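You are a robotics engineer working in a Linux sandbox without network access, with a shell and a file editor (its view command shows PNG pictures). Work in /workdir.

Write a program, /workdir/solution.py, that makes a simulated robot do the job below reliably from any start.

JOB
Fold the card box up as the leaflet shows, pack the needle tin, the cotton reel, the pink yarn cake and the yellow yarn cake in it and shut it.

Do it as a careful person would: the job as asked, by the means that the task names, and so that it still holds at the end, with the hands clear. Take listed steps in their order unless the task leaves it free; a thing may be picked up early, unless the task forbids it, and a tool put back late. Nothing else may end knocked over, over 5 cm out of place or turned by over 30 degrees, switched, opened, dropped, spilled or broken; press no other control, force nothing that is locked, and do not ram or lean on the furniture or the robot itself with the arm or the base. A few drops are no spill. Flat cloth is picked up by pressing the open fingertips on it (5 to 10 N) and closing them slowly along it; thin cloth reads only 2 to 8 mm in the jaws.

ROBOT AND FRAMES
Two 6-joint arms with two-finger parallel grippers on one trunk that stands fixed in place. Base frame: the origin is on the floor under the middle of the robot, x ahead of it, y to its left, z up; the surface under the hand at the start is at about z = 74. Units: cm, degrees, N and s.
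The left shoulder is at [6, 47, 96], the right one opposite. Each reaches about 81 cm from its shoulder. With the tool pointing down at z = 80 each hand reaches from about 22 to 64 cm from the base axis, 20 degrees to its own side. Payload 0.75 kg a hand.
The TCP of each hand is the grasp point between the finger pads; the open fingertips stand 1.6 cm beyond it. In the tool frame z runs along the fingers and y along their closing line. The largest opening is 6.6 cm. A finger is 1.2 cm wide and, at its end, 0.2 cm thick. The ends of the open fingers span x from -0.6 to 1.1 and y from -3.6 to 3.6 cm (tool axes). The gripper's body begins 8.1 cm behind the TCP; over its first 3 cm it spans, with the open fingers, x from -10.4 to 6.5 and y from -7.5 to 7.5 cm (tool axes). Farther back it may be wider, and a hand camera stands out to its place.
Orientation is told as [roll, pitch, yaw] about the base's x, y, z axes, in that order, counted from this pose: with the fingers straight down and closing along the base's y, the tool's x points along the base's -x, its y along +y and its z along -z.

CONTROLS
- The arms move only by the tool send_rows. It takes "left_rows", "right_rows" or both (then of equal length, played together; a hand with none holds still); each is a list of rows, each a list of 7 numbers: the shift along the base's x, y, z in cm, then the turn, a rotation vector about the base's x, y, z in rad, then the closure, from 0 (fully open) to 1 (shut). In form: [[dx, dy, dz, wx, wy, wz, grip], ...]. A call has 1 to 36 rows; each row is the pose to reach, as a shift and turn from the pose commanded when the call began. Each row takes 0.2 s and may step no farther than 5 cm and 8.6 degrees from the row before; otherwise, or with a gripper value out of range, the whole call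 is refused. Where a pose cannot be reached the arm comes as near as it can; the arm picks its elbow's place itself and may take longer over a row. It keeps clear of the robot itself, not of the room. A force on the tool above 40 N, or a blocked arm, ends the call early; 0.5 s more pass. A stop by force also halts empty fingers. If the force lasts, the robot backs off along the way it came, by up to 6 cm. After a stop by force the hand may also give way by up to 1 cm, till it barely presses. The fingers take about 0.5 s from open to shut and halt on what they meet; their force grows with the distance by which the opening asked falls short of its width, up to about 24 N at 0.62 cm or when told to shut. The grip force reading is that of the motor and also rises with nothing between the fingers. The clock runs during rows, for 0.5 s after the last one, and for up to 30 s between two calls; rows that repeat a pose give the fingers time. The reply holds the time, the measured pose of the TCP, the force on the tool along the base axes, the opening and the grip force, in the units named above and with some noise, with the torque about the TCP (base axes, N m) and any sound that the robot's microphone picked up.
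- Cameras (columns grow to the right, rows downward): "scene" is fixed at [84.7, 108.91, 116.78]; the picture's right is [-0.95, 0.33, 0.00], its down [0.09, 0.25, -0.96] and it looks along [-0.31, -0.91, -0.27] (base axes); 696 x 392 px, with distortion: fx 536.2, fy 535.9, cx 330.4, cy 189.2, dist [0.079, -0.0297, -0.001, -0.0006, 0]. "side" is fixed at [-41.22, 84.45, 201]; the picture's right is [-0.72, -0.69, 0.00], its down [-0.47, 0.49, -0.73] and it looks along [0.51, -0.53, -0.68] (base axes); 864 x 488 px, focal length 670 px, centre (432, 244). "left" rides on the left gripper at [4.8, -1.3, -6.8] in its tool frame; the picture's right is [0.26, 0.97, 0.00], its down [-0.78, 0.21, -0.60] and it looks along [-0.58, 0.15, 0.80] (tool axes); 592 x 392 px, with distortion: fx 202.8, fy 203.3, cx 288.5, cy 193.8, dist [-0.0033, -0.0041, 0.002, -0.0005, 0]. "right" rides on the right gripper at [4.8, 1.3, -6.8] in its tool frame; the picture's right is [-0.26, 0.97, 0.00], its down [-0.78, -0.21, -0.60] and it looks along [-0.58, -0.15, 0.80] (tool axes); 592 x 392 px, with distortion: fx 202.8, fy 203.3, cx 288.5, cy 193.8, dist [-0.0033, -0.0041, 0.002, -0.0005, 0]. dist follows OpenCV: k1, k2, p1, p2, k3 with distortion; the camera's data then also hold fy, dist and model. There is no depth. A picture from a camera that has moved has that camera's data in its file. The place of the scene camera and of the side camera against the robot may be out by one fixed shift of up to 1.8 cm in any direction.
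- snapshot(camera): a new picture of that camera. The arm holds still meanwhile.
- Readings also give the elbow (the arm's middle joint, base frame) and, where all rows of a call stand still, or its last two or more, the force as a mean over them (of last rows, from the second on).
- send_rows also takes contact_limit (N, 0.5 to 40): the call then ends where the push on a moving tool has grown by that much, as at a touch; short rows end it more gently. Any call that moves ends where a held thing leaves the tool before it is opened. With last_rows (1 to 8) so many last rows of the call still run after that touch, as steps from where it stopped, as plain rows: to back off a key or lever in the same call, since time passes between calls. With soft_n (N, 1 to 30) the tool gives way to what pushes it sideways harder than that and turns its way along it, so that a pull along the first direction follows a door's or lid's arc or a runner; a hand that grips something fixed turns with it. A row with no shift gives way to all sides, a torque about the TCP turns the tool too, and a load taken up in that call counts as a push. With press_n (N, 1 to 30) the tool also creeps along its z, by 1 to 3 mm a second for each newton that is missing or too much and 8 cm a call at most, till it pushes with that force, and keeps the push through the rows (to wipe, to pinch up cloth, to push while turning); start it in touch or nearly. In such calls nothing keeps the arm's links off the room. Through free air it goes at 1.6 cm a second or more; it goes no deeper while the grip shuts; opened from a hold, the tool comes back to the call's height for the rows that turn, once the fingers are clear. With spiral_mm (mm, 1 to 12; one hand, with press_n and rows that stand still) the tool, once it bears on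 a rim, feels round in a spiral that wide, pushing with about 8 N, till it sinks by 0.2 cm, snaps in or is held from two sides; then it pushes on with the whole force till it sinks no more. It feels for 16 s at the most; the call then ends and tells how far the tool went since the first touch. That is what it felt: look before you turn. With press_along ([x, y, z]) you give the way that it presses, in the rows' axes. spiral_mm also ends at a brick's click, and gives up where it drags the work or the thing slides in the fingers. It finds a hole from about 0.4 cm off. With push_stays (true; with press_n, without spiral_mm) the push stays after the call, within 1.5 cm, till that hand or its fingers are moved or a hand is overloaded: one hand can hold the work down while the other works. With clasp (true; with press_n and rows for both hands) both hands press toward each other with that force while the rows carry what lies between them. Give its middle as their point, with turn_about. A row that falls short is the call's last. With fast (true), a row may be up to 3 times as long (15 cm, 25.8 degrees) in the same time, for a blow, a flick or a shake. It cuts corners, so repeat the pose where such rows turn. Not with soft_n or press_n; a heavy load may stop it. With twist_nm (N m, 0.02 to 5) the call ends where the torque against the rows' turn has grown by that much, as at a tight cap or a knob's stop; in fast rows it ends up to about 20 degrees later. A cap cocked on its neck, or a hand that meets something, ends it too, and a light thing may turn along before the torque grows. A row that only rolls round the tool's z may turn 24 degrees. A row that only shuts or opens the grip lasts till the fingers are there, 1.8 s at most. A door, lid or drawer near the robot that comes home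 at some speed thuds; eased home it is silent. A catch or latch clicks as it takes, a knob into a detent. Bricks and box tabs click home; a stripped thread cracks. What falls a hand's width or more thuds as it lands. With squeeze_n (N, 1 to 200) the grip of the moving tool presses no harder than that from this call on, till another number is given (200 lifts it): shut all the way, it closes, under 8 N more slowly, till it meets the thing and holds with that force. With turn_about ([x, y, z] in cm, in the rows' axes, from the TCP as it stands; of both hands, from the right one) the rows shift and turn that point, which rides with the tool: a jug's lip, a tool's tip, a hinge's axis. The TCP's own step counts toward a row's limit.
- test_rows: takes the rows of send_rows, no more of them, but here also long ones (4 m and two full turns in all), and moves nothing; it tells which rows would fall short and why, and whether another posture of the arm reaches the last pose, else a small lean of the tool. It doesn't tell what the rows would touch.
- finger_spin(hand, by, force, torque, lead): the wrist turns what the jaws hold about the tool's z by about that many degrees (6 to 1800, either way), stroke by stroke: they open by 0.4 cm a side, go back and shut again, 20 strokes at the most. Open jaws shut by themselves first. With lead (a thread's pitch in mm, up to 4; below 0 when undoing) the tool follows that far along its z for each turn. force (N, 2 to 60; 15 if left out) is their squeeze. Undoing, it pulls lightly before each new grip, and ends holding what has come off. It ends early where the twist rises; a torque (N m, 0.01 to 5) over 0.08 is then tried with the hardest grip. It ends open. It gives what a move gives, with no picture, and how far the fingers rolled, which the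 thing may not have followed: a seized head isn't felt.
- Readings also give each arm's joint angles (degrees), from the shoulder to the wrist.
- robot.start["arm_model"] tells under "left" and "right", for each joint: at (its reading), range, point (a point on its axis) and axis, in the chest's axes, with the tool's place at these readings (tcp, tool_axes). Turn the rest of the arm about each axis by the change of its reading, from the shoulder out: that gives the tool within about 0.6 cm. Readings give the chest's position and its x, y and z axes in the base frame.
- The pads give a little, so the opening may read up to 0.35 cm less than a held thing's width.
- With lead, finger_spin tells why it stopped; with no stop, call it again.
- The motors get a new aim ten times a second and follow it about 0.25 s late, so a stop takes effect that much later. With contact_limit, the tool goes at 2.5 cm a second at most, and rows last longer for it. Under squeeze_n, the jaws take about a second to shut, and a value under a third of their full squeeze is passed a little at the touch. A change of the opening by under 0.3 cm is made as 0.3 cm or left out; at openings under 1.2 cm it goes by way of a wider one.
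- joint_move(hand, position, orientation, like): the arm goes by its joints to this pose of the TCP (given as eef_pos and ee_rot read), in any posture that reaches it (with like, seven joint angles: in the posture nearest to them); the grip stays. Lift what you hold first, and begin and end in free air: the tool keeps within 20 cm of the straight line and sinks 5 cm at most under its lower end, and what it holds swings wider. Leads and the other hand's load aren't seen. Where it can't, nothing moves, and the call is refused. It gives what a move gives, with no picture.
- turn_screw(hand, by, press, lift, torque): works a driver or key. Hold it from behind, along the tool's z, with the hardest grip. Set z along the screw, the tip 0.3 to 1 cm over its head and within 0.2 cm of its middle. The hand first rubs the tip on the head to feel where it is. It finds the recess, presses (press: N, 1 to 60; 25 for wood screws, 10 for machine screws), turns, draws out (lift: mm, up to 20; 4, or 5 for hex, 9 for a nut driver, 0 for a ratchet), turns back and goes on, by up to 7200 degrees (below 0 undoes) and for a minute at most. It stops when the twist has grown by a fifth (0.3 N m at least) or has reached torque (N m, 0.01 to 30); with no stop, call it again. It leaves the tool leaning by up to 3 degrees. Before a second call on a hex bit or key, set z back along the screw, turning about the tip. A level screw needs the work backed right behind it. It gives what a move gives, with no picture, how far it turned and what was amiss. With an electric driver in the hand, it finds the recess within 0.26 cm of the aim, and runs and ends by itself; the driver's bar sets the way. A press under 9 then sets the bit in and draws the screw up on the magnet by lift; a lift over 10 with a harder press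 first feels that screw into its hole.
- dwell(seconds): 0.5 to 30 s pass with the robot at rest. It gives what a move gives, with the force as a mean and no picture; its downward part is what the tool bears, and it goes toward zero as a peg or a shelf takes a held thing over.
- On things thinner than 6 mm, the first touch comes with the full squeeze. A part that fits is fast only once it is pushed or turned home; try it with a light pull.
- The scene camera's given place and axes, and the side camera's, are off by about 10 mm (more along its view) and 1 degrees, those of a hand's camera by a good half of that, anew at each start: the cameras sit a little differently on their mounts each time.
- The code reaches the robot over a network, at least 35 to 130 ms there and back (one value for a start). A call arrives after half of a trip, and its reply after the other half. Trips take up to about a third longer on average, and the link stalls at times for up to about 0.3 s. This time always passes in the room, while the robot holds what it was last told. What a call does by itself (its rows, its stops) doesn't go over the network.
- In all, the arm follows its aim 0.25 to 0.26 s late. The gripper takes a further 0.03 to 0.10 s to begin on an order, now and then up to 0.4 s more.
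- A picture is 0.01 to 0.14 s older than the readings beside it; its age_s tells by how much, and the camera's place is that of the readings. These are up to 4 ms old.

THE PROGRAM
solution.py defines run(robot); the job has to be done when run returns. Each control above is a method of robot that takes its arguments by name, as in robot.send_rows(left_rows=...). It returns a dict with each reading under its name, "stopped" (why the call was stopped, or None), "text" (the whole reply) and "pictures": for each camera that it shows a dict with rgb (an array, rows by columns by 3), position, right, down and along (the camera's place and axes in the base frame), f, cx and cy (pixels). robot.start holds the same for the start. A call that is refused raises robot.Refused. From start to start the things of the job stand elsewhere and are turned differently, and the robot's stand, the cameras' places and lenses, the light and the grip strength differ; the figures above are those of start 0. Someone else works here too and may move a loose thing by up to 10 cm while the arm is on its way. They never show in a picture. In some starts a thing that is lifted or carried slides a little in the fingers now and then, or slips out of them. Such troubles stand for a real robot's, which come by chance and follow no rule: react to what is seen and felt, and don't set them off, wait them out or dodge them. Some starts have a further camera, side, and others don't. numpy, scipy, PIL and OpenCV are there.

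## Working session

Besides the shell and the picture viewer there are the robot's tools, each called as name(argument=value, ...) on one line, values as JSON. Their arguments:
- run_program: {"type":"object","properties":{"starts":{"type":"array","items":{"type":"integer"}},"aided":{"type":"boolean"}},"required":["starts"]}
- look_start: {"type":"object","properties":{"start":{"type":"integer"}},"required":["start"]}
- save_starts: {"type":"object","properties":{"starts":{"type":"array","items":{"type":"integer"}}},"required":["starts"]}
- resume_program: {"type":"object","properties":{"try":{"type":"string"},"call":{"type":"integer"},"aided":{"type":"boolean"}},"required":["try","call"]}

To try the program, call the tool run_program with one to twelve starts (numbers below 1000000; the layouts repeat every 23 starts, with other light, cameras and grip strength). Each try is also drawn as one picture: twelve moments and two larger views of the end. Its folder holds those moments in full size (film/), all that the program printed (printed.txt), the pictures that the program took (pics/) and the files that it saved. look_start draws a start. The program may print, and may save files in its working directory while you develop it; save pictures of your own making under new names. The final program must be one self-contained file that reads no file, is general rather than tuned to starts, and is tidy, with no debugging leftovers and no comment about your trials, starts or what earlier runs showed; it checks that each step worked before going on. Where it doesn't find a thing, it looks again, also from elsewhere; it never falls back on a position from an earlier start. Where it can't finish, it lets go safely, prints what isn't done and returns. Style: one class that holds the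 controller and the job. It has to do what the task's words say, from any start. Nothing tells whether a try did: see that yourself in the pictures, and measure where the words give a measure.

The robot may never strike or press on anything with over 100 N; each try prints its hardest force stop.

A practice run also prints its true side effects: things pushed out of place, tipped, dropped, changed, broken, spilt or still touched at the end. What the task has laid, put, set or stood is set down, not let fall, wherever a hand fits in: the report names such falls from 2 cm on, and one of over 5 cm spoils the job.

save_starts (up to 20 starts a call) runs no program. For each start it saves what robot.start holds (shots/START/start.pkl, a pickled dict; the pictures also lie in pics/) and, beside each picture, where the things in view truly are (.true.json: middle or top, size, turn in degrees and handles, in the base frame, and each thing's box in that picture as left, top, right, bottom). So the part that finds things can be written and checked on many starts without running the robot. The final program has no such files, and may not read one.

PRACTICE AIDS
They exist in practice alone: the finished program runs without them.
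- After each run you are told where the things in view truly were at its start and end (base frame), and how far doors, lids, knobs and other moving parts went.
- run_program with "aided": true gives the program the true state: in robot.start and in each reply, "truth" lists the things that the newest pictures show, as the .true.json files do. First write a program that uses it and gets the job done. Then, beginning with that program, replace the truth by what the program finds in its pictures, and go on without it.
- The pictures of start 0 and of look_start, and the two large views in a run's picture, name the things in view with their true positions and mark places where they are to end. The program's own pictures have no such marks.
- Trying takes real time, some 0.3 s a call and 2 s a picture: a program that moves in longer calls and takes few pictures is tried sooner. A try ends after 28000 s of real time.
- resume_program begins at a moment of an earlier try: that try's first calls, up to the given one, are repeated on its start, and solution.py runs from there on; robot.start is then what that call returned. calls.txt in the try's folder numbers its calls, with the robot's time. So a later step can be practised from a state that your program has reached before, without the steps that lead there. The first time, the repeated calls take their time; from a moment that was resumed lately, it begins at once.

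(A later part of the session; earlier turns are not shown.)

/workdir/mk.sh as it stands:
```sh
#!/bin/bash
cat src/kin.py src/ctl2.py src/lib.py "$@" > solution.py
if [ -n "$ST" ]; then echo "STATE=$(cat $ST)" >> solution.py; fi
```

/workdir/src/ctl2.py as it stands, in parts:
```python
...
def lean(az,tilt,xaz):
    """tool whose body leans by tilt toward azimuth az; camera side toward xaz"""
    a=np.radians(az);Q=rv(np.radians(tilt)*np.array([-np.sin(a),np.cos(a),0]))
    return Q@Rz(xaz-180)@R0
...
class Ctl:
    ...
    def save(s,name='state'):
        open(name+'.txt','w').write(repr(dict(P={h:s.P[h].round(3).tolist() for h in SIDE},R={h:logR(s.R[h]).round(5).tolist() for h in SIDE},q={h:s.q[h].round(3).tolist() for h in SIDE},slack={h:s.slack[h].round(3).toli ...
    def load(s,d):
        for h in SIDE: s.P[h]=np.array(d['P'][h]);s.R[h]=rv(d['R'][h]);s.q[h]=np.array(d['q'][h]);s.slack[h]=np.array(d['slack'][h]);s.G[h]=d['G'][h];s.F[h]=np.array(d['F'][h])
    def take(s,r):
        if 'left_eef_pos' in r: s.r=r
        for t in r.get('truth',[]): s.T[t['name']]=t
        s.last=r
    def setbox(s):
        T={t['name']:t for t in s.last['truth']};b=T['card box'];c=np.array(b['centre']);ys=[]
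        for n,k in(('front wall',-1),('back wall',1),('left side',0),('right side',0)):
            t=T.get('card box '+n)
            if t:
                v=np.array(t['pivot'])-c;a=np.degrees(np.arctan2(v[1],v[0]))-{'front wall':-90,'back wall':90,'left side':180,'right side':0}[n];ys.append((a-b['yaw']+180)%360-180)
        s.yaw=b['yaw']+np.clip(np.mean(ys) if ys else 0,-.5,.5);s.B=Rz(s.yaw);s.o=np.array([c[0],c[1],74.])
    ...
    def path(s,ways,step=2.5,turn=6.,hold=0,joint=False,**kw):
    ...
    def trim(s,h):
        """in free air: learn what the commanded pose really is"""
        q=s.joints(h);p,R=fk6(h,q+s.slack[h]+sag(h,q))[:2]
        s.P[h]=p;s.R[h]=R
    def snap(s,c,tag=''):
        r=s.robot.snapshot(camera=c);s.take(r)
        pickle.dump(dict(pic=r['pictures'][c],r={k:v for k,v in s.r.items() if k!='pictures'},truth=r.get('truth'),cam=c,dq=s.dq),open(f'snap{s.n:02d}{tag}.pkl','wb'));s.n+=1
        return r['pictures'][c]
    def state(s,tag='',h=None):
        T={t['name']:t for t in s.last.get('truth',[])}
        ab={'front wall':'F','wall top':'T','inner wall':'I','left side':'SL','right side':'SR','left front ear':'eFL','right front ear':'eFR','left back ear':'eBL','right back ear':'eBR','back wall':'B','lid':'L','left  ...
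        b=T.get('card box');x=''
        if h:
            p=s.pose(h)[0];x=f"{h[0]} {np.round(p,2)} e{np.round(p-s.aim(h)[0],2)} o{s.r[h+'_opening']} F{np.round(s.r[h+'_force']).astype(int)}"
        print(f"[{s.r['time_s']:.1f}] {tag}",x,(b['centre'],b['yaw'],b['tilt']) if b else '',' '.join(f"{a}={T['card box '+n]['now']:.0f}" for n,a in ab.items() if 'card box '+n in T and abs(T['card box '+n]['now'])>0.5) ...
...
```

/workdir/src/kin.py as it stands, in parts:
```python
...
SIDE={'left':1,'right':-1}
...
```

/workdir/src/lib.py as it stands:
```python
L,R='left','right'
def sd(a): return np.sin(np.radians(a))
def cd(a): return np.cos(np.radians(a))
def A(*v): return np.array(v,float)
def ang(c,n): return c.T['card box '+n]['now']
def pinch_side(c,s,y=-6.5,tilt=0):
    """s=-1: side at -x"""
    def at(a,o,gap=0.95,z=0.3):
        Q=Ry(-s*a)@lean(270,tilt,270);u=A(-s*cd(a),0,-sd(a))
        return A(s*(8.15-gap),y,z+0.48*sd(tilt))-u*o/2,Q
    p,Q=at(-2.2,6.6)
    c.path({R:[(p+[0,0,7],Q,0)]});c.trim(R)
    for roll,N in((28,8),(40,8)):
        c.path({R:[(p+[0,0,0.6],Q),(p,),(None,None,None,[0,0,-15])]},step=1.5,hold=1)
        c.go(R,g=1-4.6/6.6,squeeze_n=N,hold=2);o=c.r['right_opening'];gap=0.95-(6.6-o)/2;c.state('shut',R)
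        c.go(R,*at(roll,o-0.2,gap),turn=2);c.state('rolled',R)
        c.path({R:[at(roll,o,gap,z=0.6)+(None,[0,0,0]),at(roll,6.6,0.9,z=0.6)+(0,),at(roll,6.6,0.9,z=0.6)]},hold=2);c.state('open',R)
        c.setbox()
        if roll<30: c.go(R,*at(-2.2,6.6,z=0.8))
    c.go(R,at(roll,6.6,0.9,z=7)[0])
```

run_program(starts=[5], aided=true)

```text
start 5: the program ran to its end; ended at 144 s after 46 calls; force stops 0; side effects: none; picture: runs/020_start5/film.png
truly, at the start (base frame, cm): card box middle [39.2, -5.4, 74.1], turned 1.0 degrees; needle tin middle [43.2, -33.1, 74.9], turned -23.0 degrees; card box inside top [39.2, -5.3, 74.3], turned 1.0 degrees; cotton reel middle [59.0, -24.3, 75.1], turned -43.0 degrees; pink yarn cake middle [40.4, 35.3, 75.2], turned -104.0 degrees; yellow yarn cake middle [54.2, 32.4, 75.2], turned 89.0 degrees; card box front wall middle [39.4, -16.8, 74.1], turned to -0.0 degrees (shut 90.0, open 0.0); card box wall top middle [39.4, -19.8, 74.1], turned to -0.0 degrees (shut 90.0, open 0.0); card box inner wall middle [39.5, -22.7, 74.1], turned to -0.0 degrees (shut 90.0, open 0.0); card box left front ear middle [28.6, -16.9, 74.1], turned to -0.0 degrees (shut 90.0, open 0.0); card box right front ear middle [50.2, -16.5, 74.1], turned to -0.0 degrees (shut 90.0, open 0.0); card box left side middle [28.4, -5.6, 74.1], turned to -0.0 degrees (shut 90.0, open 0.0); card box right side middle [50.0, -5.3, 74.1], turned to -0.0 degrees (shut 90.0, open 0.0); card box left lid wing middle [29.1, 16.9, 74.1], turned to 0.0 degrees (shut 90.0, open 0.0); card box lid middle [38.9, 16.7, 74.1], turned to 0.0 degrees (shut 90.0, open 0.0); card box left back ear middle [28.2, 5.6, 74.1], turned to 0.0 degrees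 (shut 90.0, open 0.0)
truly, at the end (base frame, cm): card box middle [37.2, -4.5, 74.1], turned -10.0 degrees; needle tin middle [43.2, -33.1, 74.9], turned -23.0 degrees; card box inside top [37.2, -4.3, 74.3], turned -10.0 degrees; cotton reel middle [59.0, -24.3, 75.1], turned -43.0 degrees; pink yarn cake middle [40.4, 35.3, 75.2], turned -104.0 degrees; yellow yarn cake middle [54.2, 32.4, 75.2], turned 89.0 degrees; card box right front ear middle [46.0, -17.3, 74.4], turned to 0.0 degrees (shut 90.0, open 0.0); card box right side middle [47.9, -6.3, 74.4], turned to 5.2 degrees (shut 90.0, open 0.0); card box front wall middle [35.3, -15.6, 74.2], turned to 0.1 degrees (shut 90.0, open 0.0); card box wall top middle [34.8, -18.6, 74.2], turned to -0.0 degrees (shut 90.0, open 0.0); card box inner wall middle [34.3, -21.5, 74.2], turned to -0.0 degrees (shut 90.0, open 0.0); card box right back ear middle [49.7, 4.8, 74.4], turned to 0.0 degrees (shut 90.0, open 0.0); card box lid middle [40.9, 17.4, 74.1], turned to 0.0 degrees (shut 90.0, open 0.0); card box back wall middle [39.1, 6.7, 74.1], turned to -0.0 degrees (shut 90.0, open 0.0); card box left lid wing middle [31.3, 19.3, 74.2], turned to 0.0 degrees (shut 90.0, open 0.0); card box lid flap middle [42.6, 27.5, 74.1], turned to -0.0 degrees (shut 90.0, open 0.0)
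truly, parts that move: card box front wall turns from 90 (shut) to 0 (open) degrees: -0 at the start, -0 to 0.2 on the way, 0.1 at the end; card box wall top turns from 90 (shut) to 0 (open) degrees: -0 at the start, -0 to -0 on the way, -0 at the end; card box inner wall turns from 90 (shut) to 0 (open) degrees: -0 at the start, -0 to -0 on the way, -0 at the end; card box left front ear turns from 90 (shut) to 0 (open) degrees: -0 at the start, -0 to -0 on the way, 0 at the end; card box right front ear turns from 90 (shut) to 0 (open) degrees: -0 at the start, -0 to 0.1 on the way, 0 at the end; card box left side turns from 90 (shut) to 0 (open) degrees: -0 at the start, -0 to -0 on the way, -0 at the end; card box right side turns from 90 (shut) to 0 (open) degrees: -0 at the start, -0 to 23.4 on the way, 5.2 at the end; card box left lid wing turns from 90 (shut) to 0 (open) degrees: 0 at the start, 0 to 0 on the way, 0 at the end
8 15 0 2  a=0.1 r=-2.3 o=6.15 g=8.1 s=-0.03 F=[-9 -6 18] | a=13.5 r=9.3 o=6.08 g=6.3 s=0.02 F=[9 6 9] |
8 15 0 2  a=0.1 r=-2.2 o=6.19 g=4.4 s=-0.02 F=[ 2  4 16] | a=0.0 r=12.8 o=5.17 g=0.0 s=1.42 F=[ 4  3 10] |
8 15 0 1  a=0.1 r=-2.1 o=6.09 g=6.9 s=-0.02 F=[-1  1 18] | a=0.0 r=12.6 o=5.01 g=0.0 s=1.36 F=[ 5  2 11] |
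12 20 0 2  a=0.1 r=-2.4 o=6.15 g=10.1 s=-0.04 F=[-5 -4 21] | a=17.6 r=12.6 o=6.05 g=9.8 s=0.01 F=[11  6 14] |
12 20 0 1  a=1.5 r=-2.1 o=5.99 g=10.0 s=-0.14 F=[ 3  3 21] | a=18.3 r=12.5 o=5.89 g=9.4 s=-0.12 F=[11  6 14] |
8 15 3 2  a=2.4 r=-2.5 o=6.12 g=9.2 s=-0.27 F=[ 3 -3 18] | a=18.7 r=11.4 o=6.01 g=5.0 s=-0.24 F=[11  3 11] |
8 15 0 2  a=3.6 r=-2.2 o=6.06 g=8.1 s=-0.33 F=[ 1  0 20] | a=9.2 r=2.5 o=6.03 g=7.2 s=-0.33 F=[ 7  5 12] | a=13.7 r=6.3 o=6.02 g=6.6 s=-0.34 F=[ 7  4 12] | a=17.5 r=9.8 o=5.99 g=5.9 s=-0.29 F=[ 7  4 11] | a=20.9 r=13.4 o=5.96 g=4.9 s=-0.22 F=[ 7  4 10] |
5 15 0 2  a=4.0 r=-2.3 o=6.13 g=6.8 s=-0.39 F=[-11  -7  20] | a=10.2 r=2.9 o=6.1 g=5.8 s=-0.38 F=[ 7  6 11] | a=14.3 r=6.4 o=6.08 g=5.3 s=-0.36 F=[ 8  7 10] | a=18.0 r=9.9 o=6.06 g=4.5 s=-0.31 F=[ 9  5 10] | a=21.0 r=13.4 o=6.03 g=4.2 s=-0.20 F=[10  6 10] |
12 20 0 2  a=4.6 r=-2.3 o=6.22 g=9.7 s=-0.45 F=[-9 -9 22] | a=10.8 r=2.7 o=6.17 g=9.8 s=-0.46 F=[-1 -2 15] | a=14.8 r=6.0 o=6.15 g=9.6 s=-0.43 F=[ 9  6 14] | a=19.1 r=9.7 o=6.1 g=9.4 s=-0.43 F=[ 9  4 14] | a=23.4 r=13.2 o=6.08 g=9.6 s=-0.45 F=[ 9  4 14] |
```

```bash
cd /workdir && sed -i 's/((28,8),(40,8))/((24,13),(38,12))/; s/\[0,0,-15\]/[0,0,-19]/g' src/lib.py && cat > src/e7.py <<'EOF'
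def run(robot):
    c=Ctl(robot)
    c.path({L:[([0,22,18],lean(110,20,200),1)],R:[([10,-6,14],lean(270,10,270),0)]},joint=True)
    for h in SIDE:c.trim(h)
    pinch_side(c,1);pinch_side(c,-1,-5)
    c.save()
EOF
./mk.sh src/e7.py
```

```text
(no output)
```

run_program(starts=[5], aided=true)

```text
start 5: the program ran to its end; ended at 74 s after 23 calls; force stops 0; side effects: none; picture: runs/021_start5/film.png
truly, at the start (base frame, cm): card box middle [39.2, -5.4, 74.1], turned 1.0 degrees; needle tin middle [43.2, -33.1, 74.9], turned -23.0 degrees; card box inside top [39.2, -5.3, 74.3], turned 1.0 degrees; cotton reel middle [59.0, -24.3, 75.1], turned -43.0 degrees; pink yarn cake middle [40.4, 35.3, 75.2], turned -104.0 degrees; yellow yarn cake middle [54.2, 32.4, 75.2], turned 89.0 degrees; card box front wall middle [39.4, -16.8, 74.1], turned to -0.0 degrees (shut 90.0, open 0.0); card box wall top middle [39.4, -19.8, 74.1], turned to -0.0 degrees (shut 90.0, open 0.0); card box inner wall middle [39.5, -22.7, 74.1], turned to -0.0 degrees (shut 90.0, open 0.0); card box left front ear middle [28.6, -16.9, 74.1], turned to -0.0 degrees (shut 90.0, open 0.0); card box right front ear middle [50.2, -16.5, 74.1], turned to -0.0 degrees (shut 90.0, open 0.0); card box left side middle [28.4, -5.6, 74.1], turned to -0.0 degrees (shut 90.0, open 0.0); card box right side middle [50.0, -5.3, 74.1], turned to -0.0 degrees (shut 90.0, open 0.0); card box left lid wing middle [29.1, 16.9, 74.1], turned to 0.0 degrees (shut 90.0, open 0.0); card box lid middle [38.9, 16.7, 74.1], turned to 0.0 degrees (shut 90.0, open 0.0); card box left back ear middle [28.2, 5.6, 74.1], turned to 0.0 degrees (shut 90.0, open 0.0)
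truly, at the end (base frame, cm): card box middle [39.8, -4.3, 74.1], turned -3.0 degrees; needle tin middle [43.2, -33.1, 74.9], turned -23.0 degrees; card box inside top [39.9, -4.2, 74.3], turned -3.0 degrees; cotton reel middle [59.0, -24.3, 75.1], turned -43.0 degrees; pink yarn cake middle [40.4, 35.3, 75.2], turned -104.0 degrees; yellow yarn cake middle [54.2, 32.4, 75.2], turned 89.0 degrees; card box left side middle [29.2, -3.8, 75.0], turned to 19.3 degrees (shut 90.0, open 0.0); card box left front ear middle [28.6, -15.0, 75.0], turned to 0.0 degrees (shut 90.0, open 0.0); card box front wall middle [39.2, -15.7, 74.2], turned to 0.1 degrees (shut 90.0, open 0.0); card box wall top middle [39.1, -18.6, 74.2], turned to -0.0 degrees (shut 90.0, open 0.0); card box inner wall middle [38.9, -21.6, 74.2], turned to -0.0 degrees (shut 90.0, open 0.0); card box left back ear middle [29.8, 7.5, 75.0], turned to 0.0 degrees (shut 90.0, open 0.0); card box lid middle [41.0, 17.7, 74.2], turned to -0.0 degrees (shut 90.0, open 0.0); card box back wall middle [40.4, 7.0, 74.2], turned to 0.0 degrees (shut 90.0, open 0.0); card box left lid wing middle [31.3, 18.6, 74.2], turned to 0.0 degrees (shut 90.0, open 0.0); card box right side middle [50.6, -4.9, 74.7], turned to 12.4 degrees (shut 90.0, open 0.0)
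truly, parts that move: card box front wall turns from 90 (shut) to 0 (open) degrees: -0 at the start, -0 to 0.2 on the way, 0.1 at the end; card box wall top turns from 90 (shut) to 0 (open) degrees: -0 at the start, -0 to -0 on the way, -0 at the end; card box inner wall turns from 90 (shut) to 0 (open) degrees: -0 at the start, -0 to -0 on the way, -0 at the end; card box left front ear turns from 90 (shut) to 0 (open) degrees: -0 at the start, -0 to -0 on the way, 0 at the end; card box right front ear turns from 90 (shut) to 0 (open) degrees: -0 at the start, -0 to 0.1 on the way, 0.1 at the end; card box left side turns from 90 (shut) to 0 (open) degrees: -0 at the start, -0 to 45.4 on the way, 19.3 at the end; card box right side turns from 90 (shut) to 0 (open) degrees: -0 at the start, -0 to 37 on the way, 12.4 at the end; card box left lid wing turns from 90 (shut) to 0 (open) degrees: 0 at the start, 0 to 0 on the way, 0 at the end
[15.1] shut r [10.35 -6.34  0.19] e[-0.15  0.16  0.02] o6.22 F[-8 -5 21] ([39.2, -5.4, 74.1], 1.0, 0) 
[18.9] rolled r [ 9.67 -6.63  1.22] e[-0.47 -0.13 -0.31] o4.45 F[ 5  1 13] ([39.2, -5.3, 74.2], -1.0, 0) 
[21.1] open r [10.51 -6.62  1.91] e[ 0.25 -0.12 -0.04] o6.59 F[ 0  0 -4] ([39.0, -5.3, 74.2], -1.0, 0) 
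[30.8] shut r [10.51 -6.36  0.2 ] e[0.01 0.14 0.03] o5.87 F[-6 -4 20] ([39.0, -5.3, 74.2], -1.0, 0) 
[35.5] rolled r [ 9.84 -6.87  1.92] e[ 0.04 -0.37 -0.12] o4.96 F[10  5 14] ([39.2, -4.8, 74.1], -7.0, 0) SR=37
[37.7] open r [10.05 -6.67  2.56] e[ 0.19 -0.17 -0.07] o6.59 F[ 5  5 -4] ([38.9, -4.8, 74.1], -7.0, 0) SR=12
[50.1] shut r [-10.46  -4.92   0.25] e[0.04 0.08 0.08] o6.06 F[ 0 -2 18] ([38.8, -4.8, 74.1], -7.0, 0) SR=12
[54.1] rolled r [-9.37 -5.02  1.17] e[ 0.77 -0.02 -0.32] o4.47 F[-5  0 17] ([38.9, -4.6, 74.1], -6.0, 0) SL=5 SR=12
[56.3] open r [-10.36  -5.03   1.83] e[-0.09 -0.03 -0.11] o6.59 F[ 7  9 -6] ([39.1, -4.6, 74.1], -6.0, 0) SL=5 SR=12
[65.8] shut r [-10.3   -4.97   0.25] e[0.19 0.03 0.08] o6.13 F[ 0 -2 17] ([39.1, -4.6, 74.1], -6.0, 0) SL=5 SR=12
[71.1] rolled r [-9.4  -4.98  1.98] e[ 0.37  0.02 -0.14] o5.63 F[-11  -2  24] ([39.3, -4.3, 74.1], -4.0, 0) SL=45 SR=12
[73.3] open r [-9.71 -5.09  2.64] e[ 0.14 -0.09  0.01] o6.57 F[ 9  7 -5] ([39.8, -4.3, 74.1], -3.0, 0) SL=19 SR=12
```

```bash
cd /workdir && cat >> src/lib.py <<'EOF'
def sweep_pt(s,a):
    """tip (middle) so that the side stands at a"""
    lead=0.48;over=0.36 if s<0 else 0.2
    if a<=100:
        z=min(5.32*sd(a)-1.2,4.1);z=max(z,0.5);x=-5.32*cd(a)-0.14*sd(a)-over*(5.32*sd(a)-z)-lead
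    else:
        x=-4.2*cd(a)-0.14*sd(a)-lead;z=4.2*sd(a)-0.14*cd(a)+0.15
    return A(s*(8.15-x),0,z)
EOF
cat > src/e8.py <<'EOF'
def run(robot):
    c=Ctl(robot);c.load(STATE);s=-1;y=A(0,-1.5,0)
    Qh=lean(95,38,185);Qp=lean(270,35,180)
    c.path({L:[([5,3,8],Qh,1)],R:[([-14.5,-2,8],Qp,1)]},joint=True);c.setbox()
    for h in SIDE:c.trim(h)
    c.path({L:[([5,0.5,1.5],),([5,0.5,0.45],),(None,None,None,[0,0,-18])]},step=1.5,hold=1);c.state('hold',L)
    c.path({R:[(sweep_pt(s,19)+y+[-0.6,0,2],),(sweep_pt(s,19)+y+[-0.6,0,0],)]});c.state('',R)
    for a in(25,35,50,70,90):
        c.path({R:[(sweep_pt(s,a)+y,None,None,[3,0,0])],L:[(None,None,None,[-3,0,-18])]},step=0.6);c.state(str(a),R)
    c.state('',L);c.snap('scene')
    for top in(90,110,130,150):
        if top>90: c.path({R:[(sweep_pt(s,a)+y,None,None,[3*sd(a),0,3*cd(a)]) for a in range(70,top+1,10)]},step=0.6);c.state(str(top),R)
        c.path({R:[(sweep_pt(s,a)+y,None,None,[0,0,0]) for a in range(top-10,top-71,-10) if a>30]},step=0.6);c.state('back',R)
    c.state('',L);c.snap('scene')
    c.take(robot.dwell(seconds=15));c.state()
    c.save()
EOF
ST=runs/021_start5/state.txt ./mk.sh src/e8.py; tail -1 runs/021_start5/calls.txt
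```

```text
23 74.4 s send_rows
```

resume_program(try="021_start5", call=23, aided=true)

```text
start 5: the program ran to its end; ended at 128 s after 18 calls; force stops 0; side effects: pack is still touched; pack left side is still touched; picture: runs/022_start5/film.png
truly, at the start (base frame, cm): card box middle [39.2, -5.4, 74.1], turned 1.0 degrees; needle tin middle [43.2, -33.1, 74.9], turned -23.0 degrees; card box inside top [39.2, -5.3, 74.3], turned 1.0 degrees; cotton reel middle [59.0, -24.3, 75.1], turned -43.0 degrees; pink yarn cake middle [40.4, 35.3, 75.2], turned -104.0 degrees; yellow yarn cake middle [54.2, 32.4, 75.2], turned 89.0 degrees; card box front wall middle [39.4, -16.8, 74.1], turned to -0.0 degrees (shut 90.0, open 0.0); card box wall top middle [39.4, -19.8, 74.1], turned to -0.0 degrees (shut 90.0, open 0.0); card box inner wall middle [39.5, -22.7, 74.1], turned to -0.0 degrees (shut 90.0, open 0.0); card box left front ear middle [28.6, -16.9, 74.1], turned to -0.0 degrees (shut 90.0, open 0.0); card box right front ear middle [50.2, -16.5, 74.1], turned to -0.0 degrees (shut 90.0, open 0.0); card box left side middle [28.4, -5.6, 74.1], turned to -0.0 degrees (shut 90.0, open 0.0); card box right side middle [50.0, -5.3, 74.1], turned to -0.0 degrees (shut 90.0, open 0.0); card box left lid wing middle [29.1, 16.9, 74.1], turned to 0.0 degrees (shut 90.0, open 0.0); card box lid middle [38.9, 16.7, 74.1], turned to 0.0 degrees (shut 90.0, open 0.0); card box left back ear middle [28.2, 5.6, 74.1], turned to 0.0 degrees (shut 90.0, open 0.0)
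truly, at the end (base frame, cm): card box middle [39.8, -4.3, 74.1], turned -3.0 degrees; needle tin middle [43.2, -33.1, 74.9], turned -23.0 degrees; card box inside top [39.8, -4.1, 74.3], turned -3.0 degrees; cotton reel middle [59.0, -24.3, 75.1], turned -43.0 degrees; pink yarn cake middle [40.4, 35.3, 75.2], turned -104.0 degrees; yellow yarn cake middle [54.2, 32.4, 75.2], turned 89.0 degrees; card box left side middle [31.3, -3.9, 76.8], turned to 82.5 degrees (shut 90.0, open 0.0); card box right side middle [50.5, -4.9, 74.7], turned to 12.4 degrees (shut 90.0, open 0.0); card box left front ear middle [30.7, -15.1, 76.8], turned to -1.0 degrees (shut 90.0, open 0.0); card box back wall middle [40.4, 7.0, 74.1], turned to 0.1 degrees (shut 90.0, open 0.0); card box right back ear middle [51.1, 6.4, 74.7], turned to 0.0 degrees (shut 90.0, open 0.0); card box right front ear middle [49.9, -16.1, 74.7], turned to 0.0 degrees (shut 90.0, open 0.0); card box front wall middle [39.2, -15.6, 74.2], turned to 0.0 degrees (shut 90.0, open 0.0); card box left back ear middle [31.9, 7.4, 76.8], turned to -1.0 degrees (shut 90.0, open 0.0); card box wall top middle [39.1, -18.6, 74.2], turned to -0.0 degrees (shut 90.0, open 0.0); card box inner wall middle [38.9, -21.6, 74.2], turned to -0.0 degrees (shut 90.0, open 0.0)
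truly, parts that move: card box front wall turns from 90 (shut) to 0 (open) degrees: -0 at the start, -0 to 0.2 on the way, 0 at the end; card box wall top turns from 90 (shut) to 0 (open) degrees: -0 at the start, -0 to -0 on the way, -0 at the end; card box inner wall turns from 90 (shut) to 0 (open) degrees: -0 at the start, -0 to -0 on the way, -0 at the end; card box left front ear turns from 90 (shut) to 0 (open) degrees: -0 at the start, -10.3 to -0 on the way, -1 at the end; card box right front ear turns from 90 (shut) to 0 (open) degrees: -0 at the start, -0 to 0.1 on the way, 0 at the end; card box left side turns from 90 (shut) to 0 (open) degrees: -0 at the start, -0 to 140.3 on the way, 82.5 at the end; card box right side turns from 90 (shut) to 0 (open) degrees: -0 at the start, -0 to 37 on the way, 12.4 at the end; card box left lid wing turns from 90 (shut) to 0 (open) degrees: 0 at the start, 0 to 0 on the way, 0 at the end
[81.1] hold l [5.06 0.58 0.45] e[ 0.06  0.08 -0.  ] o0.0 F[-5  3 19] ([39.9, -4.4, 74.1], -3.0, 0) SL=19 SR=12
[82.4]  r [-14.76  -1.41   0.8 ] e[-0.02  0.09  0.27] o0.0 F[-3 -5  5] ([39.9, -4.4, 74.1], -3.0, 0) SL=19 SR=12
[83.6] 25 r [-14.38  -1.42   1.02] e[-0.44  0.08 -0.03] o0.0 F[-6 -1 -2] ([39.9, -4.3, 74.1], -3.0, 0) SL=22 SR=12
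[84.5] 35 r [-14.01  -1.42   1.73] e[-0.51  0.08 -0.12] o0.0 F[-9 -2 -3] ([39.9, -4.3, 74.1], -3.0, 0) SL=31 SR=12
[85.7] 50 r [-13.29  -1.4    2.69] e[-0.71  0.1  -0.19] o0.0 F[-8 -1 -4] ([39.9, -4.3, 74.1], -3.0, 0) SL=44 SR=12
[87.1] 70 r [-10.85  -1.4    4.22] e[0.16 0.1  0.43] o0.0 F[-7 -2 -1] ([39.9, -4.3, 74.1], -3.0, 0) SL=75 SR=12
[88.4] 90 r [-8.96 -1.35  4.43] e[0.25 0.15 0.33] o0.0 F[-10  -4   4] ([39.9, -4.3, 74.1], -3.0, 0) SL=96 SR=12
[88.4]  l [5.07 0.61 0.45] e[ 0.07  0.11 -0.  ] o0.0 F[ 8 -5 17] ([39.9, -4.3, 74.1], -3.0, 0) SL=96 SR=12
[91.0] back r [-13.59  -1.39   2.4 ] e[-0.36  0.11  0.18] o0.0 F[0 0 3] ([39.9, -4.3, 74.1], -3.0, 0) SL=38 SR=12
[94.2] 110 r [-7.23 -1.48  4.22] e[0.1  0.02 0.08] o0.0 F[-9 -5  3] ([39.9, -4.3, 74.1], -3.0, 0) SL=114 SR=12
[97.5] back r [-13.59  -1.3    2.41] e[-0.36  0.2   0.19] o0.0 F[ 0 -1  6] ([39.9, -4.3, 74.1], -3.0, 0) SL=40 SR=12
[101.6] 130 r [-5.63 -1.62  3.7 ] e[ 0.41 -0.12  0.24] o0.0 F[-8 -4  6] ([39.8, -4.3, 74.1], -3.0, 0) SL=134 SR=12
[105.1] back r [-11.78  -1.42   3.73] e[0.06 0.08 0.32] o0.0 F[ 1  1 -1] ([39.8, -4.3, 74.1], -3.0, 0) SL=67 SR=12
[109.2] 150 r [-5.61 -0.99  3.03] e[-0.55  0.51  0.66] o0.0 F[-10  -5  12] ([39.8, -4.3, 74.1], -3.0, 0) SL=140 SR=12 eFL=-10 eBL=-10
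[112.6] back r [-10.16  -1.41   4.3 ] e[-0.03  0.09  0.26] o0.0 F[ 5  6 -3] ([39.8, -4.3, 74.1], -3.0, 0) SL=84 SR=12 eFL=-1 eBL=-1
[112.6]  l [5.03 0.63 0.45] e[ 0.03  0.13 -0.  ] o0.0 F[ 5 -2 18] ([39.8, -4.3, 74.1], -3.0, 0) SL=84 SR=12 eFL=-1 eBL=-1
[128.2]   ([39.8, -4.3, 74.1], -3.0, 0) SL=82 SR=12 eFL=-1 eBL=-1
```

```bash
cd /workdir && cat > src/e8.py <<'EOF'
def run(robot):
    c=Ctl(robot);c.load(STATE);s=-1;y=A(0,-1.5,0)
    def back(top):
        c.path({R:[(sweep_pt(s,a)+y,None,None,[0,0,0]) for a in range(top-10,19,-10)]},step=0.8);c.state('back',R)
        c.take(robot.dwell(seconds=10));c.state('10s')
    back(80)
    for top,t in((90,20),(120,0),(120,20),(135,0),(135,5),(135,25)):
        c.path({R:[(sweep_pt(s,a)+y,None,None,[2*sd(a),0,2*cd(a)]) for a in list(range(30,top,10))+[top]]},step=0.8);c.state(str(top),R)
        if t: c.take(robot.dwell(seconds=t));c.state(f'held {t}')
        back(top)
    c.save()
EOF
ST=runs/022_start5/state.txt ./mk.sh src/e8.py; tail -1 runs/022_start5/calls.txt
```

```text
41 128.2 s dwell
```

resume_program(try="022_start5", call=41, aided=true)

```text
start 5: the program ran to its end; ended at 328 s after 24 calls; force stops 0; side effects: pack is still touched; pack left side is still touched; picture: runs/023_start5/film.png
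truly, at the start (base frame, cm): card box middle [39.2, -5.4, 74.1], turned 1.0 degrees; needle tin middle [43.2, -33.1, 74.9], turned -23.0 degrees; card box inside top [39.2, -5.3, 74.3], turned 1.0 degrees; cotton reel middle [59.0, -24.3, 75.1], turned -43.0 degrees; pink yarn cake middle [40.4, 35.3, 75.2], turned -104.0 degrees; yellow yarn cake middle [54.2, 32.4, 75.2], turned 89.0 degrees; card box front wall middle [39.4, -16.8, 74.1], turned to -0.0 degrees (shut 90.0, open 0.0); card box wall top middle [39.4, -19.8, 74.1], turned to -0.0 degrees (shut 90.0, open 0.0); card box inner wall middle [39.5, -22.7, 74.1], turned to -0.0 degrees (shut 90.0, open 0.0); card box left front ear middle [28.6, -16.9, 74.1], turned to -0.0 degrees (shut 90.0, open 0.0); card box right front ear middle [50.2, -16.5, 74.1], turned to -0.0 degrees (shut 90.0, open 0.0); card box left side middle [28.4, -5.6, 74.1], turned to -0.0 degrees (shut 90.0, open 0.0); card box right side middle [50.0, -5.3, 74.1], turned to -0.0 degrees (shut 90.0, open 0.0); card box left lid wing middle [29.1, 16.9, 74.1], turned to 0.0 degrees (shut 90.0, open 0.0); card box lid middle [38.9, 16.7, 74.1], turned to 0.0 degrees (shut 90.0, open 0.0); card box left back ear middle [28.2, 5.6, 74.1], turned to 0.0 degrees (shut 90.0, open 0.0)
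truly, at the end (base frame, cm): card box middle [39.6, -4.3, 74.1], turned -3.0 degrees; needle tin middle [43.2, -33.1, 74.9], turned -23.0 degrees; card box inside top [39.7, -4.2, 74.3], turned -3.0 degrees; cotton reel middle [59.0, -24.3, 75.1], turned -43.0 degrees; pink yarn cake middle [40.4, 35.3, 75.2], turned -104.0 degrees; yellow yarn cake middle [54.2, 32.4, 75.2], turned 89.0 degrees; card box left side middle [29.1, -3.8, 75.3], turned to 25.7 degrees (shut 90.0, open 0.0); card box right side middle [50.4, -4.9, 74.7], turned to 12.4 degrees (shut 90.0, open 0.0); card box left front ear middle [28.5, -15.0, 75.3], turned to -0.9 degrees (shut 90.0, open 0.0); card box back wall middle [40.2, 7.0, 74.1], turned to 0.1 degrees (shut 90.0, open 0.0); card box right back ear middle [51.0, 6.4, 74.7], turned to -0.0 degrees (shut 90.0, open 0.0); card box front wall middle [39.1, -15.6, 74.2], turned to 0.0 degrees (shut 90.0, open 0.0); card box right front ear middle [49.8, -16.1, 74.7], turned to 0.0 degrees (shut 90.0, open 0.0); card box left back ear middle [29.7, 7.5, 75.3], turned to -0.9 degrees (shut 90.0, open 0.0); card box wall top middle [38.9, -18.6, 74.2], turned to -0.0 degrees (shut 90.0, open 0.0); card box inner wall middle [38.8, -21.6, 74.2], turned to -0.0 degrees (shut 90.0, open 0.0)
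truly, parts that move: card box front wall turns from 90 (shut) to 0 (open) degrees: -0 at the start, -0 to 0.1 on the way, 0 at the end; card box wall top turns from 90 (shut) to 0 (open) degrees: -0 at the start, -0 to -0 on the way, -0 at the end; card box inner wall turns from 90 (shut) to 0 (open) degrees: -0 at the start, -0 to -0 on the way, -0 at the end; card box left front ear turns from 90 (shut) to 0 (open) degrees: -0 at the start, -10.3 to -0 on the way, -0.9 at the end; card box right front ear turns from 90 (shut) to 0 (open) degrees: -0 at the start, -0 to 0.1 on the way, 0 at the end; card box left side turns from 90 (shut) to 0 (open) degrees: -0 at the start, -0 to 140.3 on the way, 25.7 at the end; card box right side turns from 90 (shut) to 0 (open) degrees: -0 at the start, -0 to 12.4 on the way, 12.4 at the end; card box left lid wing turns from 90 (shut) to 0 (open) degrees: 0 at the start, 0 to 0 on the way, 0 at the end
[131.1] back r [-14.09  -1.51   0.82] e[ 0.02 -0.01  0.2 ] o0.0 F[1 0 4] ([39.8, -4.3, 74.1], -3.0, 0) SL=68 SR=12 eFL=-1 eBL=-1
[141.7] 10s  ([39.8, -4.3, 74.1], -3.0, 0) SL=68 SR=12 eFL=-1 eBL=-1
[145.0] 90 r [-8.62 -1.7   4.28] e[ 0.59 -0.2   0.18] o0.0 F[-7 -6  3] ([39.8, -4.3, 74.1], -3.0, 0) SL=100 SR=12 eFL=-1 eBL=-1
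[165.6] held 20  ([39.8, -4.3, 74.1], -3.0, 0) SL=103 SR=12 eFL=-1 eBL=-1
[168.9] back r [-14.12  -1.51   0.78] e[-0.01 -0.01  0.16] o0.0 F[2 1 3] ([39.7, -4.3, 74.1], -3.0, 0) SL=75 SR=12 eFL=-1 eBL=-1
[179.5] 10s  ([39.7, -4.3, 74.1], -3.0, 0) SL=75 SR=12 eFL=-1 eBL=-1
[183.9] 120 r [-6.35 -1.55  4.05] e[ 0.3  -0.05  0.19] o0.0 F[-8 -4  5] ([39.7, -4.3, 74.1], -3.0, 0) SL=126 SR=12 eFL=-1 eBL=-1
[188.2] back r [-14.09  -1.55   0.77] e[ 0.02 -0.05  0.15] o0.0 F[2 1 3] ([39.7, -4.3, 74.1], -3.0, 0) SL=71 SR=12 eFL=-1 eBL=-1
[198.8] 10s  ([39.7, -4.3, 74.1], -3.0, 0) SL=71 SR=12 eFL=-1 eBL=-1
[203.1] 120 r [-6.39 -1.56  4.04] e[ 0.26 -0.06  0.19] o0.0 F[-8 -4  6] ([39.7, -4.3, 74.1], -3.0, 0) SL=126 SR=12 eFL=-1 eBL=-1
[223.7] held 20  ([39.7, -4.3, 74.1], -3.0, 0) SL=128 SR=12 eFL=-1 eBL=-1
[228.0] back r [-14.13  -1.48   0.77] e[-0.02  0.02  0.15] o0.0 F[2 0 4] ([39.7, -4.3, 74.1], -3.0, 0) SL=66 SR=12 eFL=-1 eBL=-1
[238.6] 10s  ([39.7, -4.3, 74.1], -3.0, 0) SL=66 SR=12 eFL=-1 eBL=-1
[243.3] 135 r [-5.82 -1.3   3.52] e[-0.06  0.2   0.3 ] o0.0 F[-8 -5  7] ([39.7, -4.3, 74.1], -3.0, 0) SL=136 SR=12 eFL=-2 eBL=-2
[247.7] back r [-14.47  -1.25   1.37] e[-0.53  0.25  0.32] o0.0 F[-1  1  6] ([39.7, -4.3, 74.1], -3.0, 0) SL=27 SR=12 eFL=-1 eBL=-1
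[258.2] 10s  ([39.7, -4.3, 74.1], -3.0, 0) SL=26 SR=12 eFL=-1 eBL=-1
[262.9] 135 r [-5.85 -1.33  3.52] e[-0.1   0.17  0.3 ] o0.0 F[-9 -5  7] ([39.7, -4.3, 74.1], -3.0, 0) SL=135 SR=12 eFL=-2 eBL=-2
[268.4] held 5  ([39.7, -4.3, 74.1], -3.0, 0) SL=136 SR=12 eFL=-2 eBL=-2
[272.8] back r [-13.97  -1.49   1.2 ] e[-0.03  0.01  0.15] o0.0 F[2 1 4] ([39.7, -4.3, 74.1], -3.0, 0) SL=66 SR=12 eFL=-1 eBL=-1
[283.3] 10s  ([39.7, -4.3, 74.1], -3.0, 0) SL=66 SR=12 eFL=-1 eBL=-1
[287.9] 135 r [-5.84 -1.32  3.52] e[-0.08  0.18  0.3 ] o0.0 F[-9 -5  6] ([39.7, -4.3, 74.1], -3.0, 0) SL=135 SR=12 eFL=-2 eBL=-2
[313.4] held 25  ([39.7, -4.3, 74.1], -3.0, 0) SL=137 SR=12 eFL=-5 eBL=-5
[317.8] back r [-14.51  -1.26   1.33] e[-0.57  0.24  0.28] o0.0 F[-2  0  6] ([39.7, -4.3, 74.1], -3.0, 0) SL=27 SR=12 eFL=-1 eBL=-1
[328.4] 10s  ([39.6, -4.3, 74.1], -3.0, 0) SL=26 SR=12 eFL=-1 eBL=-1
```

```bash
cd /workdir && cat > src/e8.py <<'EOF'
def run(robot):
    c=Ctl(robot);c.load(STATE);s=-1;y=A(0,-1.5,0)
    def back(top):
        c.path({R:[(sweep_pt(s,a)+y,None,None,[0,0,0]) for a in range(top-10,89,-10)]+[(A(-14.5,0,4.1)+y,None,None,[0,0,0])]},step=0.8);c.state('back',R)
        c.take(robot.dwell(seconds=10));c.state('10s')
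    c.path({R:[(sweep_pt(s,a)+y,None,None,[2*sd(a),0,2*cd(a)]) for a in (30,45,60)]},step=0.8)
    for top,t in((75,0),(90,0),(90,20),(110,0),(110,20),(125,0),(135,0),(135,25)):
        c.path({R:[(sweep_pt(s,a)+y,None,None,[2*sd(a),0,2*cd(a)]) for a in list(range(70,top,10))+[top]]},step=0.8);c.state(str(top),R)
        if t: c.take(robot.dwell(seconds=t));c.state(f'held {t}')
        back(top)
    c.save()
EOF
sed -i "s/c.load(STATE);s=-1;y=A(0,-1.5,0)/c.load(STATE);s=-1;y=A(0,-1.5,0)\n    Qh=lean(95,38,185);Qp=lean(270,35,180)\n    c.path({L:[([5,3,8],Qh,1)],R:[([-14.5,-2,8],Qp,1)]},joint=True);c.setbox()\n    for h in SIDE:c.trim(h)\n    c.path({L:[([5,0.5,1.5],),([5,0.5,0.45],),(None,None,None,[0,0,-18])]},step=1.5,hold=1)\n    c.path({R:[(sweep_pt(s,19)+y+[-0.6,0,2],),(sweep_pt(s,19)+y+[-0.6,0,0],)]})/" src/e8.py
ST=runs/021_start5/state.txt ./mk.sh src/e8.py
```

```text
(no output)
```

resume_program(try="021_start5", call=23, aided=true)

```text
start 5: the program ran to its end; ended at 279 s after 31 calls; force stops 0; side effects: pack is still touched; picture: runs/024_start5/film.png
truly, at the start (base frame, cm): card box middle [39.2, -5.4, 74.1], turned 1.0 degrees; needle tin middle [43.2, -33.1, 74.9], turned -23.0 degrees; card box inside top [39.2, -5.3, 74.3], turned 1.0 degrees; cotton reel middle [59.0, -24.3, 75.1], turned -43.0 degrees; pink yarn cake middle [40.4, 35.3, 75.2], turned -104.0 degrees; yellow yarn cake middle [54.2, 32.4, 75.2], turned 89.0 degrees; card box front wall middle [39.4, -16.8, 74.1], turned to -0.0 degrees (shut 90.0, open 0.0); card box wall top middle [39.4, -19.8, 74.1], turned to -0.0 degrees (shut 90.0, open 0.0); card box inner wall middle [39.5, -22.7, 74.1], turned to -0.0 degrees (shut 90.0,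 open 0.0); card box left front ear middle [28.6, -16.9, 74.1], turned to -0.0 degrees (shut 90.0, open 0.0); card box right front ear middle [50.2, -16.5, 74.1], turned to -0.0 degrees (shut 90.0, open 0.0); card box left side middle [28.4, -5.6, 74.1], turned to -0.0 degrees (shut 90.0, open 0.0); card box right side middle [50.0, -5.3, 74.1], turned to -0.0 degrees (shut 90.0, open 0.0); card box left lid wing middle [29.1, 16.9, 74.1], turned to 0.0 degrees (shut 90.0, open 0.0); card box lid middle [38.9, 16.7, 74.1], turned to 0.0 degrees (shut 90.0, open 0.0); card box left back ear middle [28.2, 5.6, 74.1], turned to 0.0 degrees (shut 90.0, open 0.0)
truly, at the end (base frame, cm): card box middle [40.0, -4.1, 74.1], turned -4.0 degrees; needle tin middle [43.2, -33.1, 74.9], turned -23.0 degrees; card box inside top [40.0, -4.0, 74.3], turned -4.0 degrees; cotton reel middle [59.0, -24.3, 75.1], turned -43.0 degrees; pink yarn cake middle [40.4, 35.3, 75.2], turned -104.0 degrees; yellow yarn cake middle [54.2, 32.4, 75.2], turned 89.0 degrees; card box right side middle [50.8, -4.8, 74.7], turned to 12.4 degrees (shut 90.0, open 0.0); card box left side middle [29.6, -3.5, 75.5], turned to 29.4 degrees (shut 90.0, open 0.0); card box left front ear middle [28.9, -14.7, 75.5], turned to 0.0 degrees (shut 90.0, open 0.0); card box back wall middle [40.7, 7.2, 74.1], turned to 0.1 degrees (shut 90.0, open 0.0); card box right back ear middle [51.5, 6.4, 74.7], turned to -0.0 degrees (shut 90.0, open 0.0); card box front wall middle [39.3, -15.5, 74.2], turned to 0.1 degrees (shut 90.0, open 0.0); card box right front ear middle [50.0, -16.1, 74.7], turned to 0.0 degrees (shut 90.0, open 0.0); card box left back ear middle [30.3, 7.7, 75.4], turned to -0.0 degrees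 (shut 90.0, open 0.0); card box wall top middle [39.1, -18.4, 74.2], turned to -0.0 degrees (shut 90.0, open 0.0); card box inner wall middle [38.9, -21.4, 74.2], turned to -0.0 degrees (shut 90.0, open 0.0)
truly, parts that move: card box front wall turns from 90 (shut) to 0 (open) degrees: -0 at the start, -0 to 0.1 on the way, 0.1 at the end; card box wall top turns from 90 (shut) to 0 (open) degrees: -0 at the start, -0 to -0 on the way, -0 at the end; card box inner wall turns from 90 (shut) to 0 (open) degrees: -0 at the start, -0 to -0 on the way, -0 at the end; card box left front ear turns from 90 (shut) to 0 (open) degrees: -0 at the start, -0 to -0 on the way, 0 at the end; card box right front ear turns from 90 (shut) to 0 (open) degrees: -0 at the start, -0 to 0.1 on the way, 0 at the end; card box left side turns from 90 (shut) to 0 (open) degrees: -0 at the start, -0 to 63.5 on the way, 29.4 at the end; card box right side turns from 90 (shut) to 0 (open) degrees: -0 at the start, -0 to 12.4 on the way, 12.4 at the end; card box left lid wing turns from 90 (shut) to 0 (open) degrees: 0 at the start, 0 to 0 on the way, 0 at the end
[85.5] 75 r [-11.61  -1.19   4.04] e[-1.03  0.31  0.1 ] o0.0 F[-10  -5   0] ([40.0, -4.3, 74.1], -4.0, 0) SL=64 SR=12
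[87.1] back r [-14.64  -1.51   4.01] e[-0.14 -0.01 -0.09] o0.0 F[ 4  8 -6] ([40.0, -4.2, 74.1], -4.0, 0) SL=30 SR=12
[97.6] 10s  ([40.0, -4.2, 74.1], -4.0, 0) SL=30 SR=12
[100.0] 90 r [-8.2  -1.78  4.28] e[ 1.01 -0.28  0.18] o0.0 F[-5 -5  4] ([40.0, -4.2, 74.1], -4.0, 0) SL=30 SR=12
[101.9] back r [-14.61  -1.54   3.96] e[-0.11 -0.04 -0.14] o0.0 F[ 5  7 -5] ([40.0, -4.2, 74.1], -4.0, 0) SL=30 SR=12
[112.5] 10s  ([40.0, -4.2, 74.1], -4.0, 0) SL=30 SR=12
[114.8] 90 r [-8.21 -1.84  4.26] e[ 1.   -0.34  0.16] o0.0 F[-6 -6  4] ([40.0, -4.2, 74.1], -4.0, 0) SL=30 SR=12
[135.4] held 20  ([40.0, -4.2, 74.1], -4.0, 0) SL=30 SR=12
[137.4] back r [-14.59  -1.57   4.01] e[-0.09 -0.07 -0.09] o0.0 F[ 5  7 -6] ([40.0, -4.2, 74.1], -4.0, 0) SL=30 SR=12
[147.9] 10s  ([40.0, -4.2, 74.1], -4.0, 0) SL=30 SR=12
[151.1] 110 r [-6.49 -1.83  4.34] e[ 0.83 -0.33  0.19] o0.0 F[-7 -6  3] ([40.0, -4.2, 74.1], -4.0, 0) SL=30 SR=12
[153.8] back r [-14.61  -1.53   4.01] e[-0.11 -0.03 -0.09] o0.0 F[ 5  7 -5] ([40.0, -4.2, 74.1], -4.0, 0) SL=30 SR=12
[164.4] 10s  ([40.0, -4.2, 74.1], -4.0, 0) SL=30 SR=12
[167.6] 110 r [-6.44 -1.82  4.23] e[ 0.88 -0.32  0.09] o0.0 F[-6 -5  4] ([40.0, -4.2, 74.1], -4.0, 0) SL=30 SR=12
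[188.2] held 20  ([40.0, -4.2, 74.1], -4.0, 0) SL=30 SR=12
[190.9] back r [-14.55  -1.53   4.02] e[-0.05 -0.03 -0.08] o0.0 F[ 5  7 -6] ([40.0, -4.2, 74.1], -4.0, 0) SL=30 SR=12
[201.5] 10s  ([40.0, -4.2, 74.1], -4.0, 0) SL=30 SR=12
[205.0] 125 r [-5.59 -1.86  3.75] e[ 0.75 -0.36  0.08] o0.0 F[-6 -5  4] ([40.0, -4.2, 74.1], -4.0, 0) SL=30 SR=12
[208.0] back r [-14.55  -1.48   4.05] e[-0.05  0.02 -0.05] o0.0 F[ 5  7 -5] ([40.0, -4.2, 74.1], -4.0, 0) SL=30 SR=12
[218.5] 10s  ([40.0, -4.2, 74.1], -4.0, 0) SL=30 SR=12
[222.3] 135 r [-5.12 -1.8   3.35] e[ 0.64 -0.3   0.13] o0.0 F[-6 -4  5] ([40.0, -4.2, 74.1], -4.0, 0) SL=30 SR=12
[225.5] back r [-14.62  -1.46   3.94] e[-0.12  0.04 -0.16] o0.0 F[ 5  7 -5] ([40.0, -4.2, 74.1], -4.0, 0) SL=30 SR=12
[236.0] 10s  ([40.0, -4.2, 74.1], -4.0, 0) SL=30 SR=12
[239.8] 135 r [-5.07 -1.84  3.29] e[ 0.69 -0.34  0.07] o0.0 F[-6 -5  5] ([40.0, -4.2, 74.1], -4.0, 0) SL=30 SR=12
[265.3] held 25  ([40.0, -4.2, 74.1], -4.0, 0) SL=29 SR=12
[268.5] back r [-14.54  -1.47   4.03] e[-0.04  0.03 -0.07] o0.0 F[ 6  7 -5] ([40.0, -4.2, 74.1], -4.0, 0) SL=29 SR=12
[279.0] 10s  ([40.0, -4.1, 74.1], -4.0, 0) SL=29 SR=12
```

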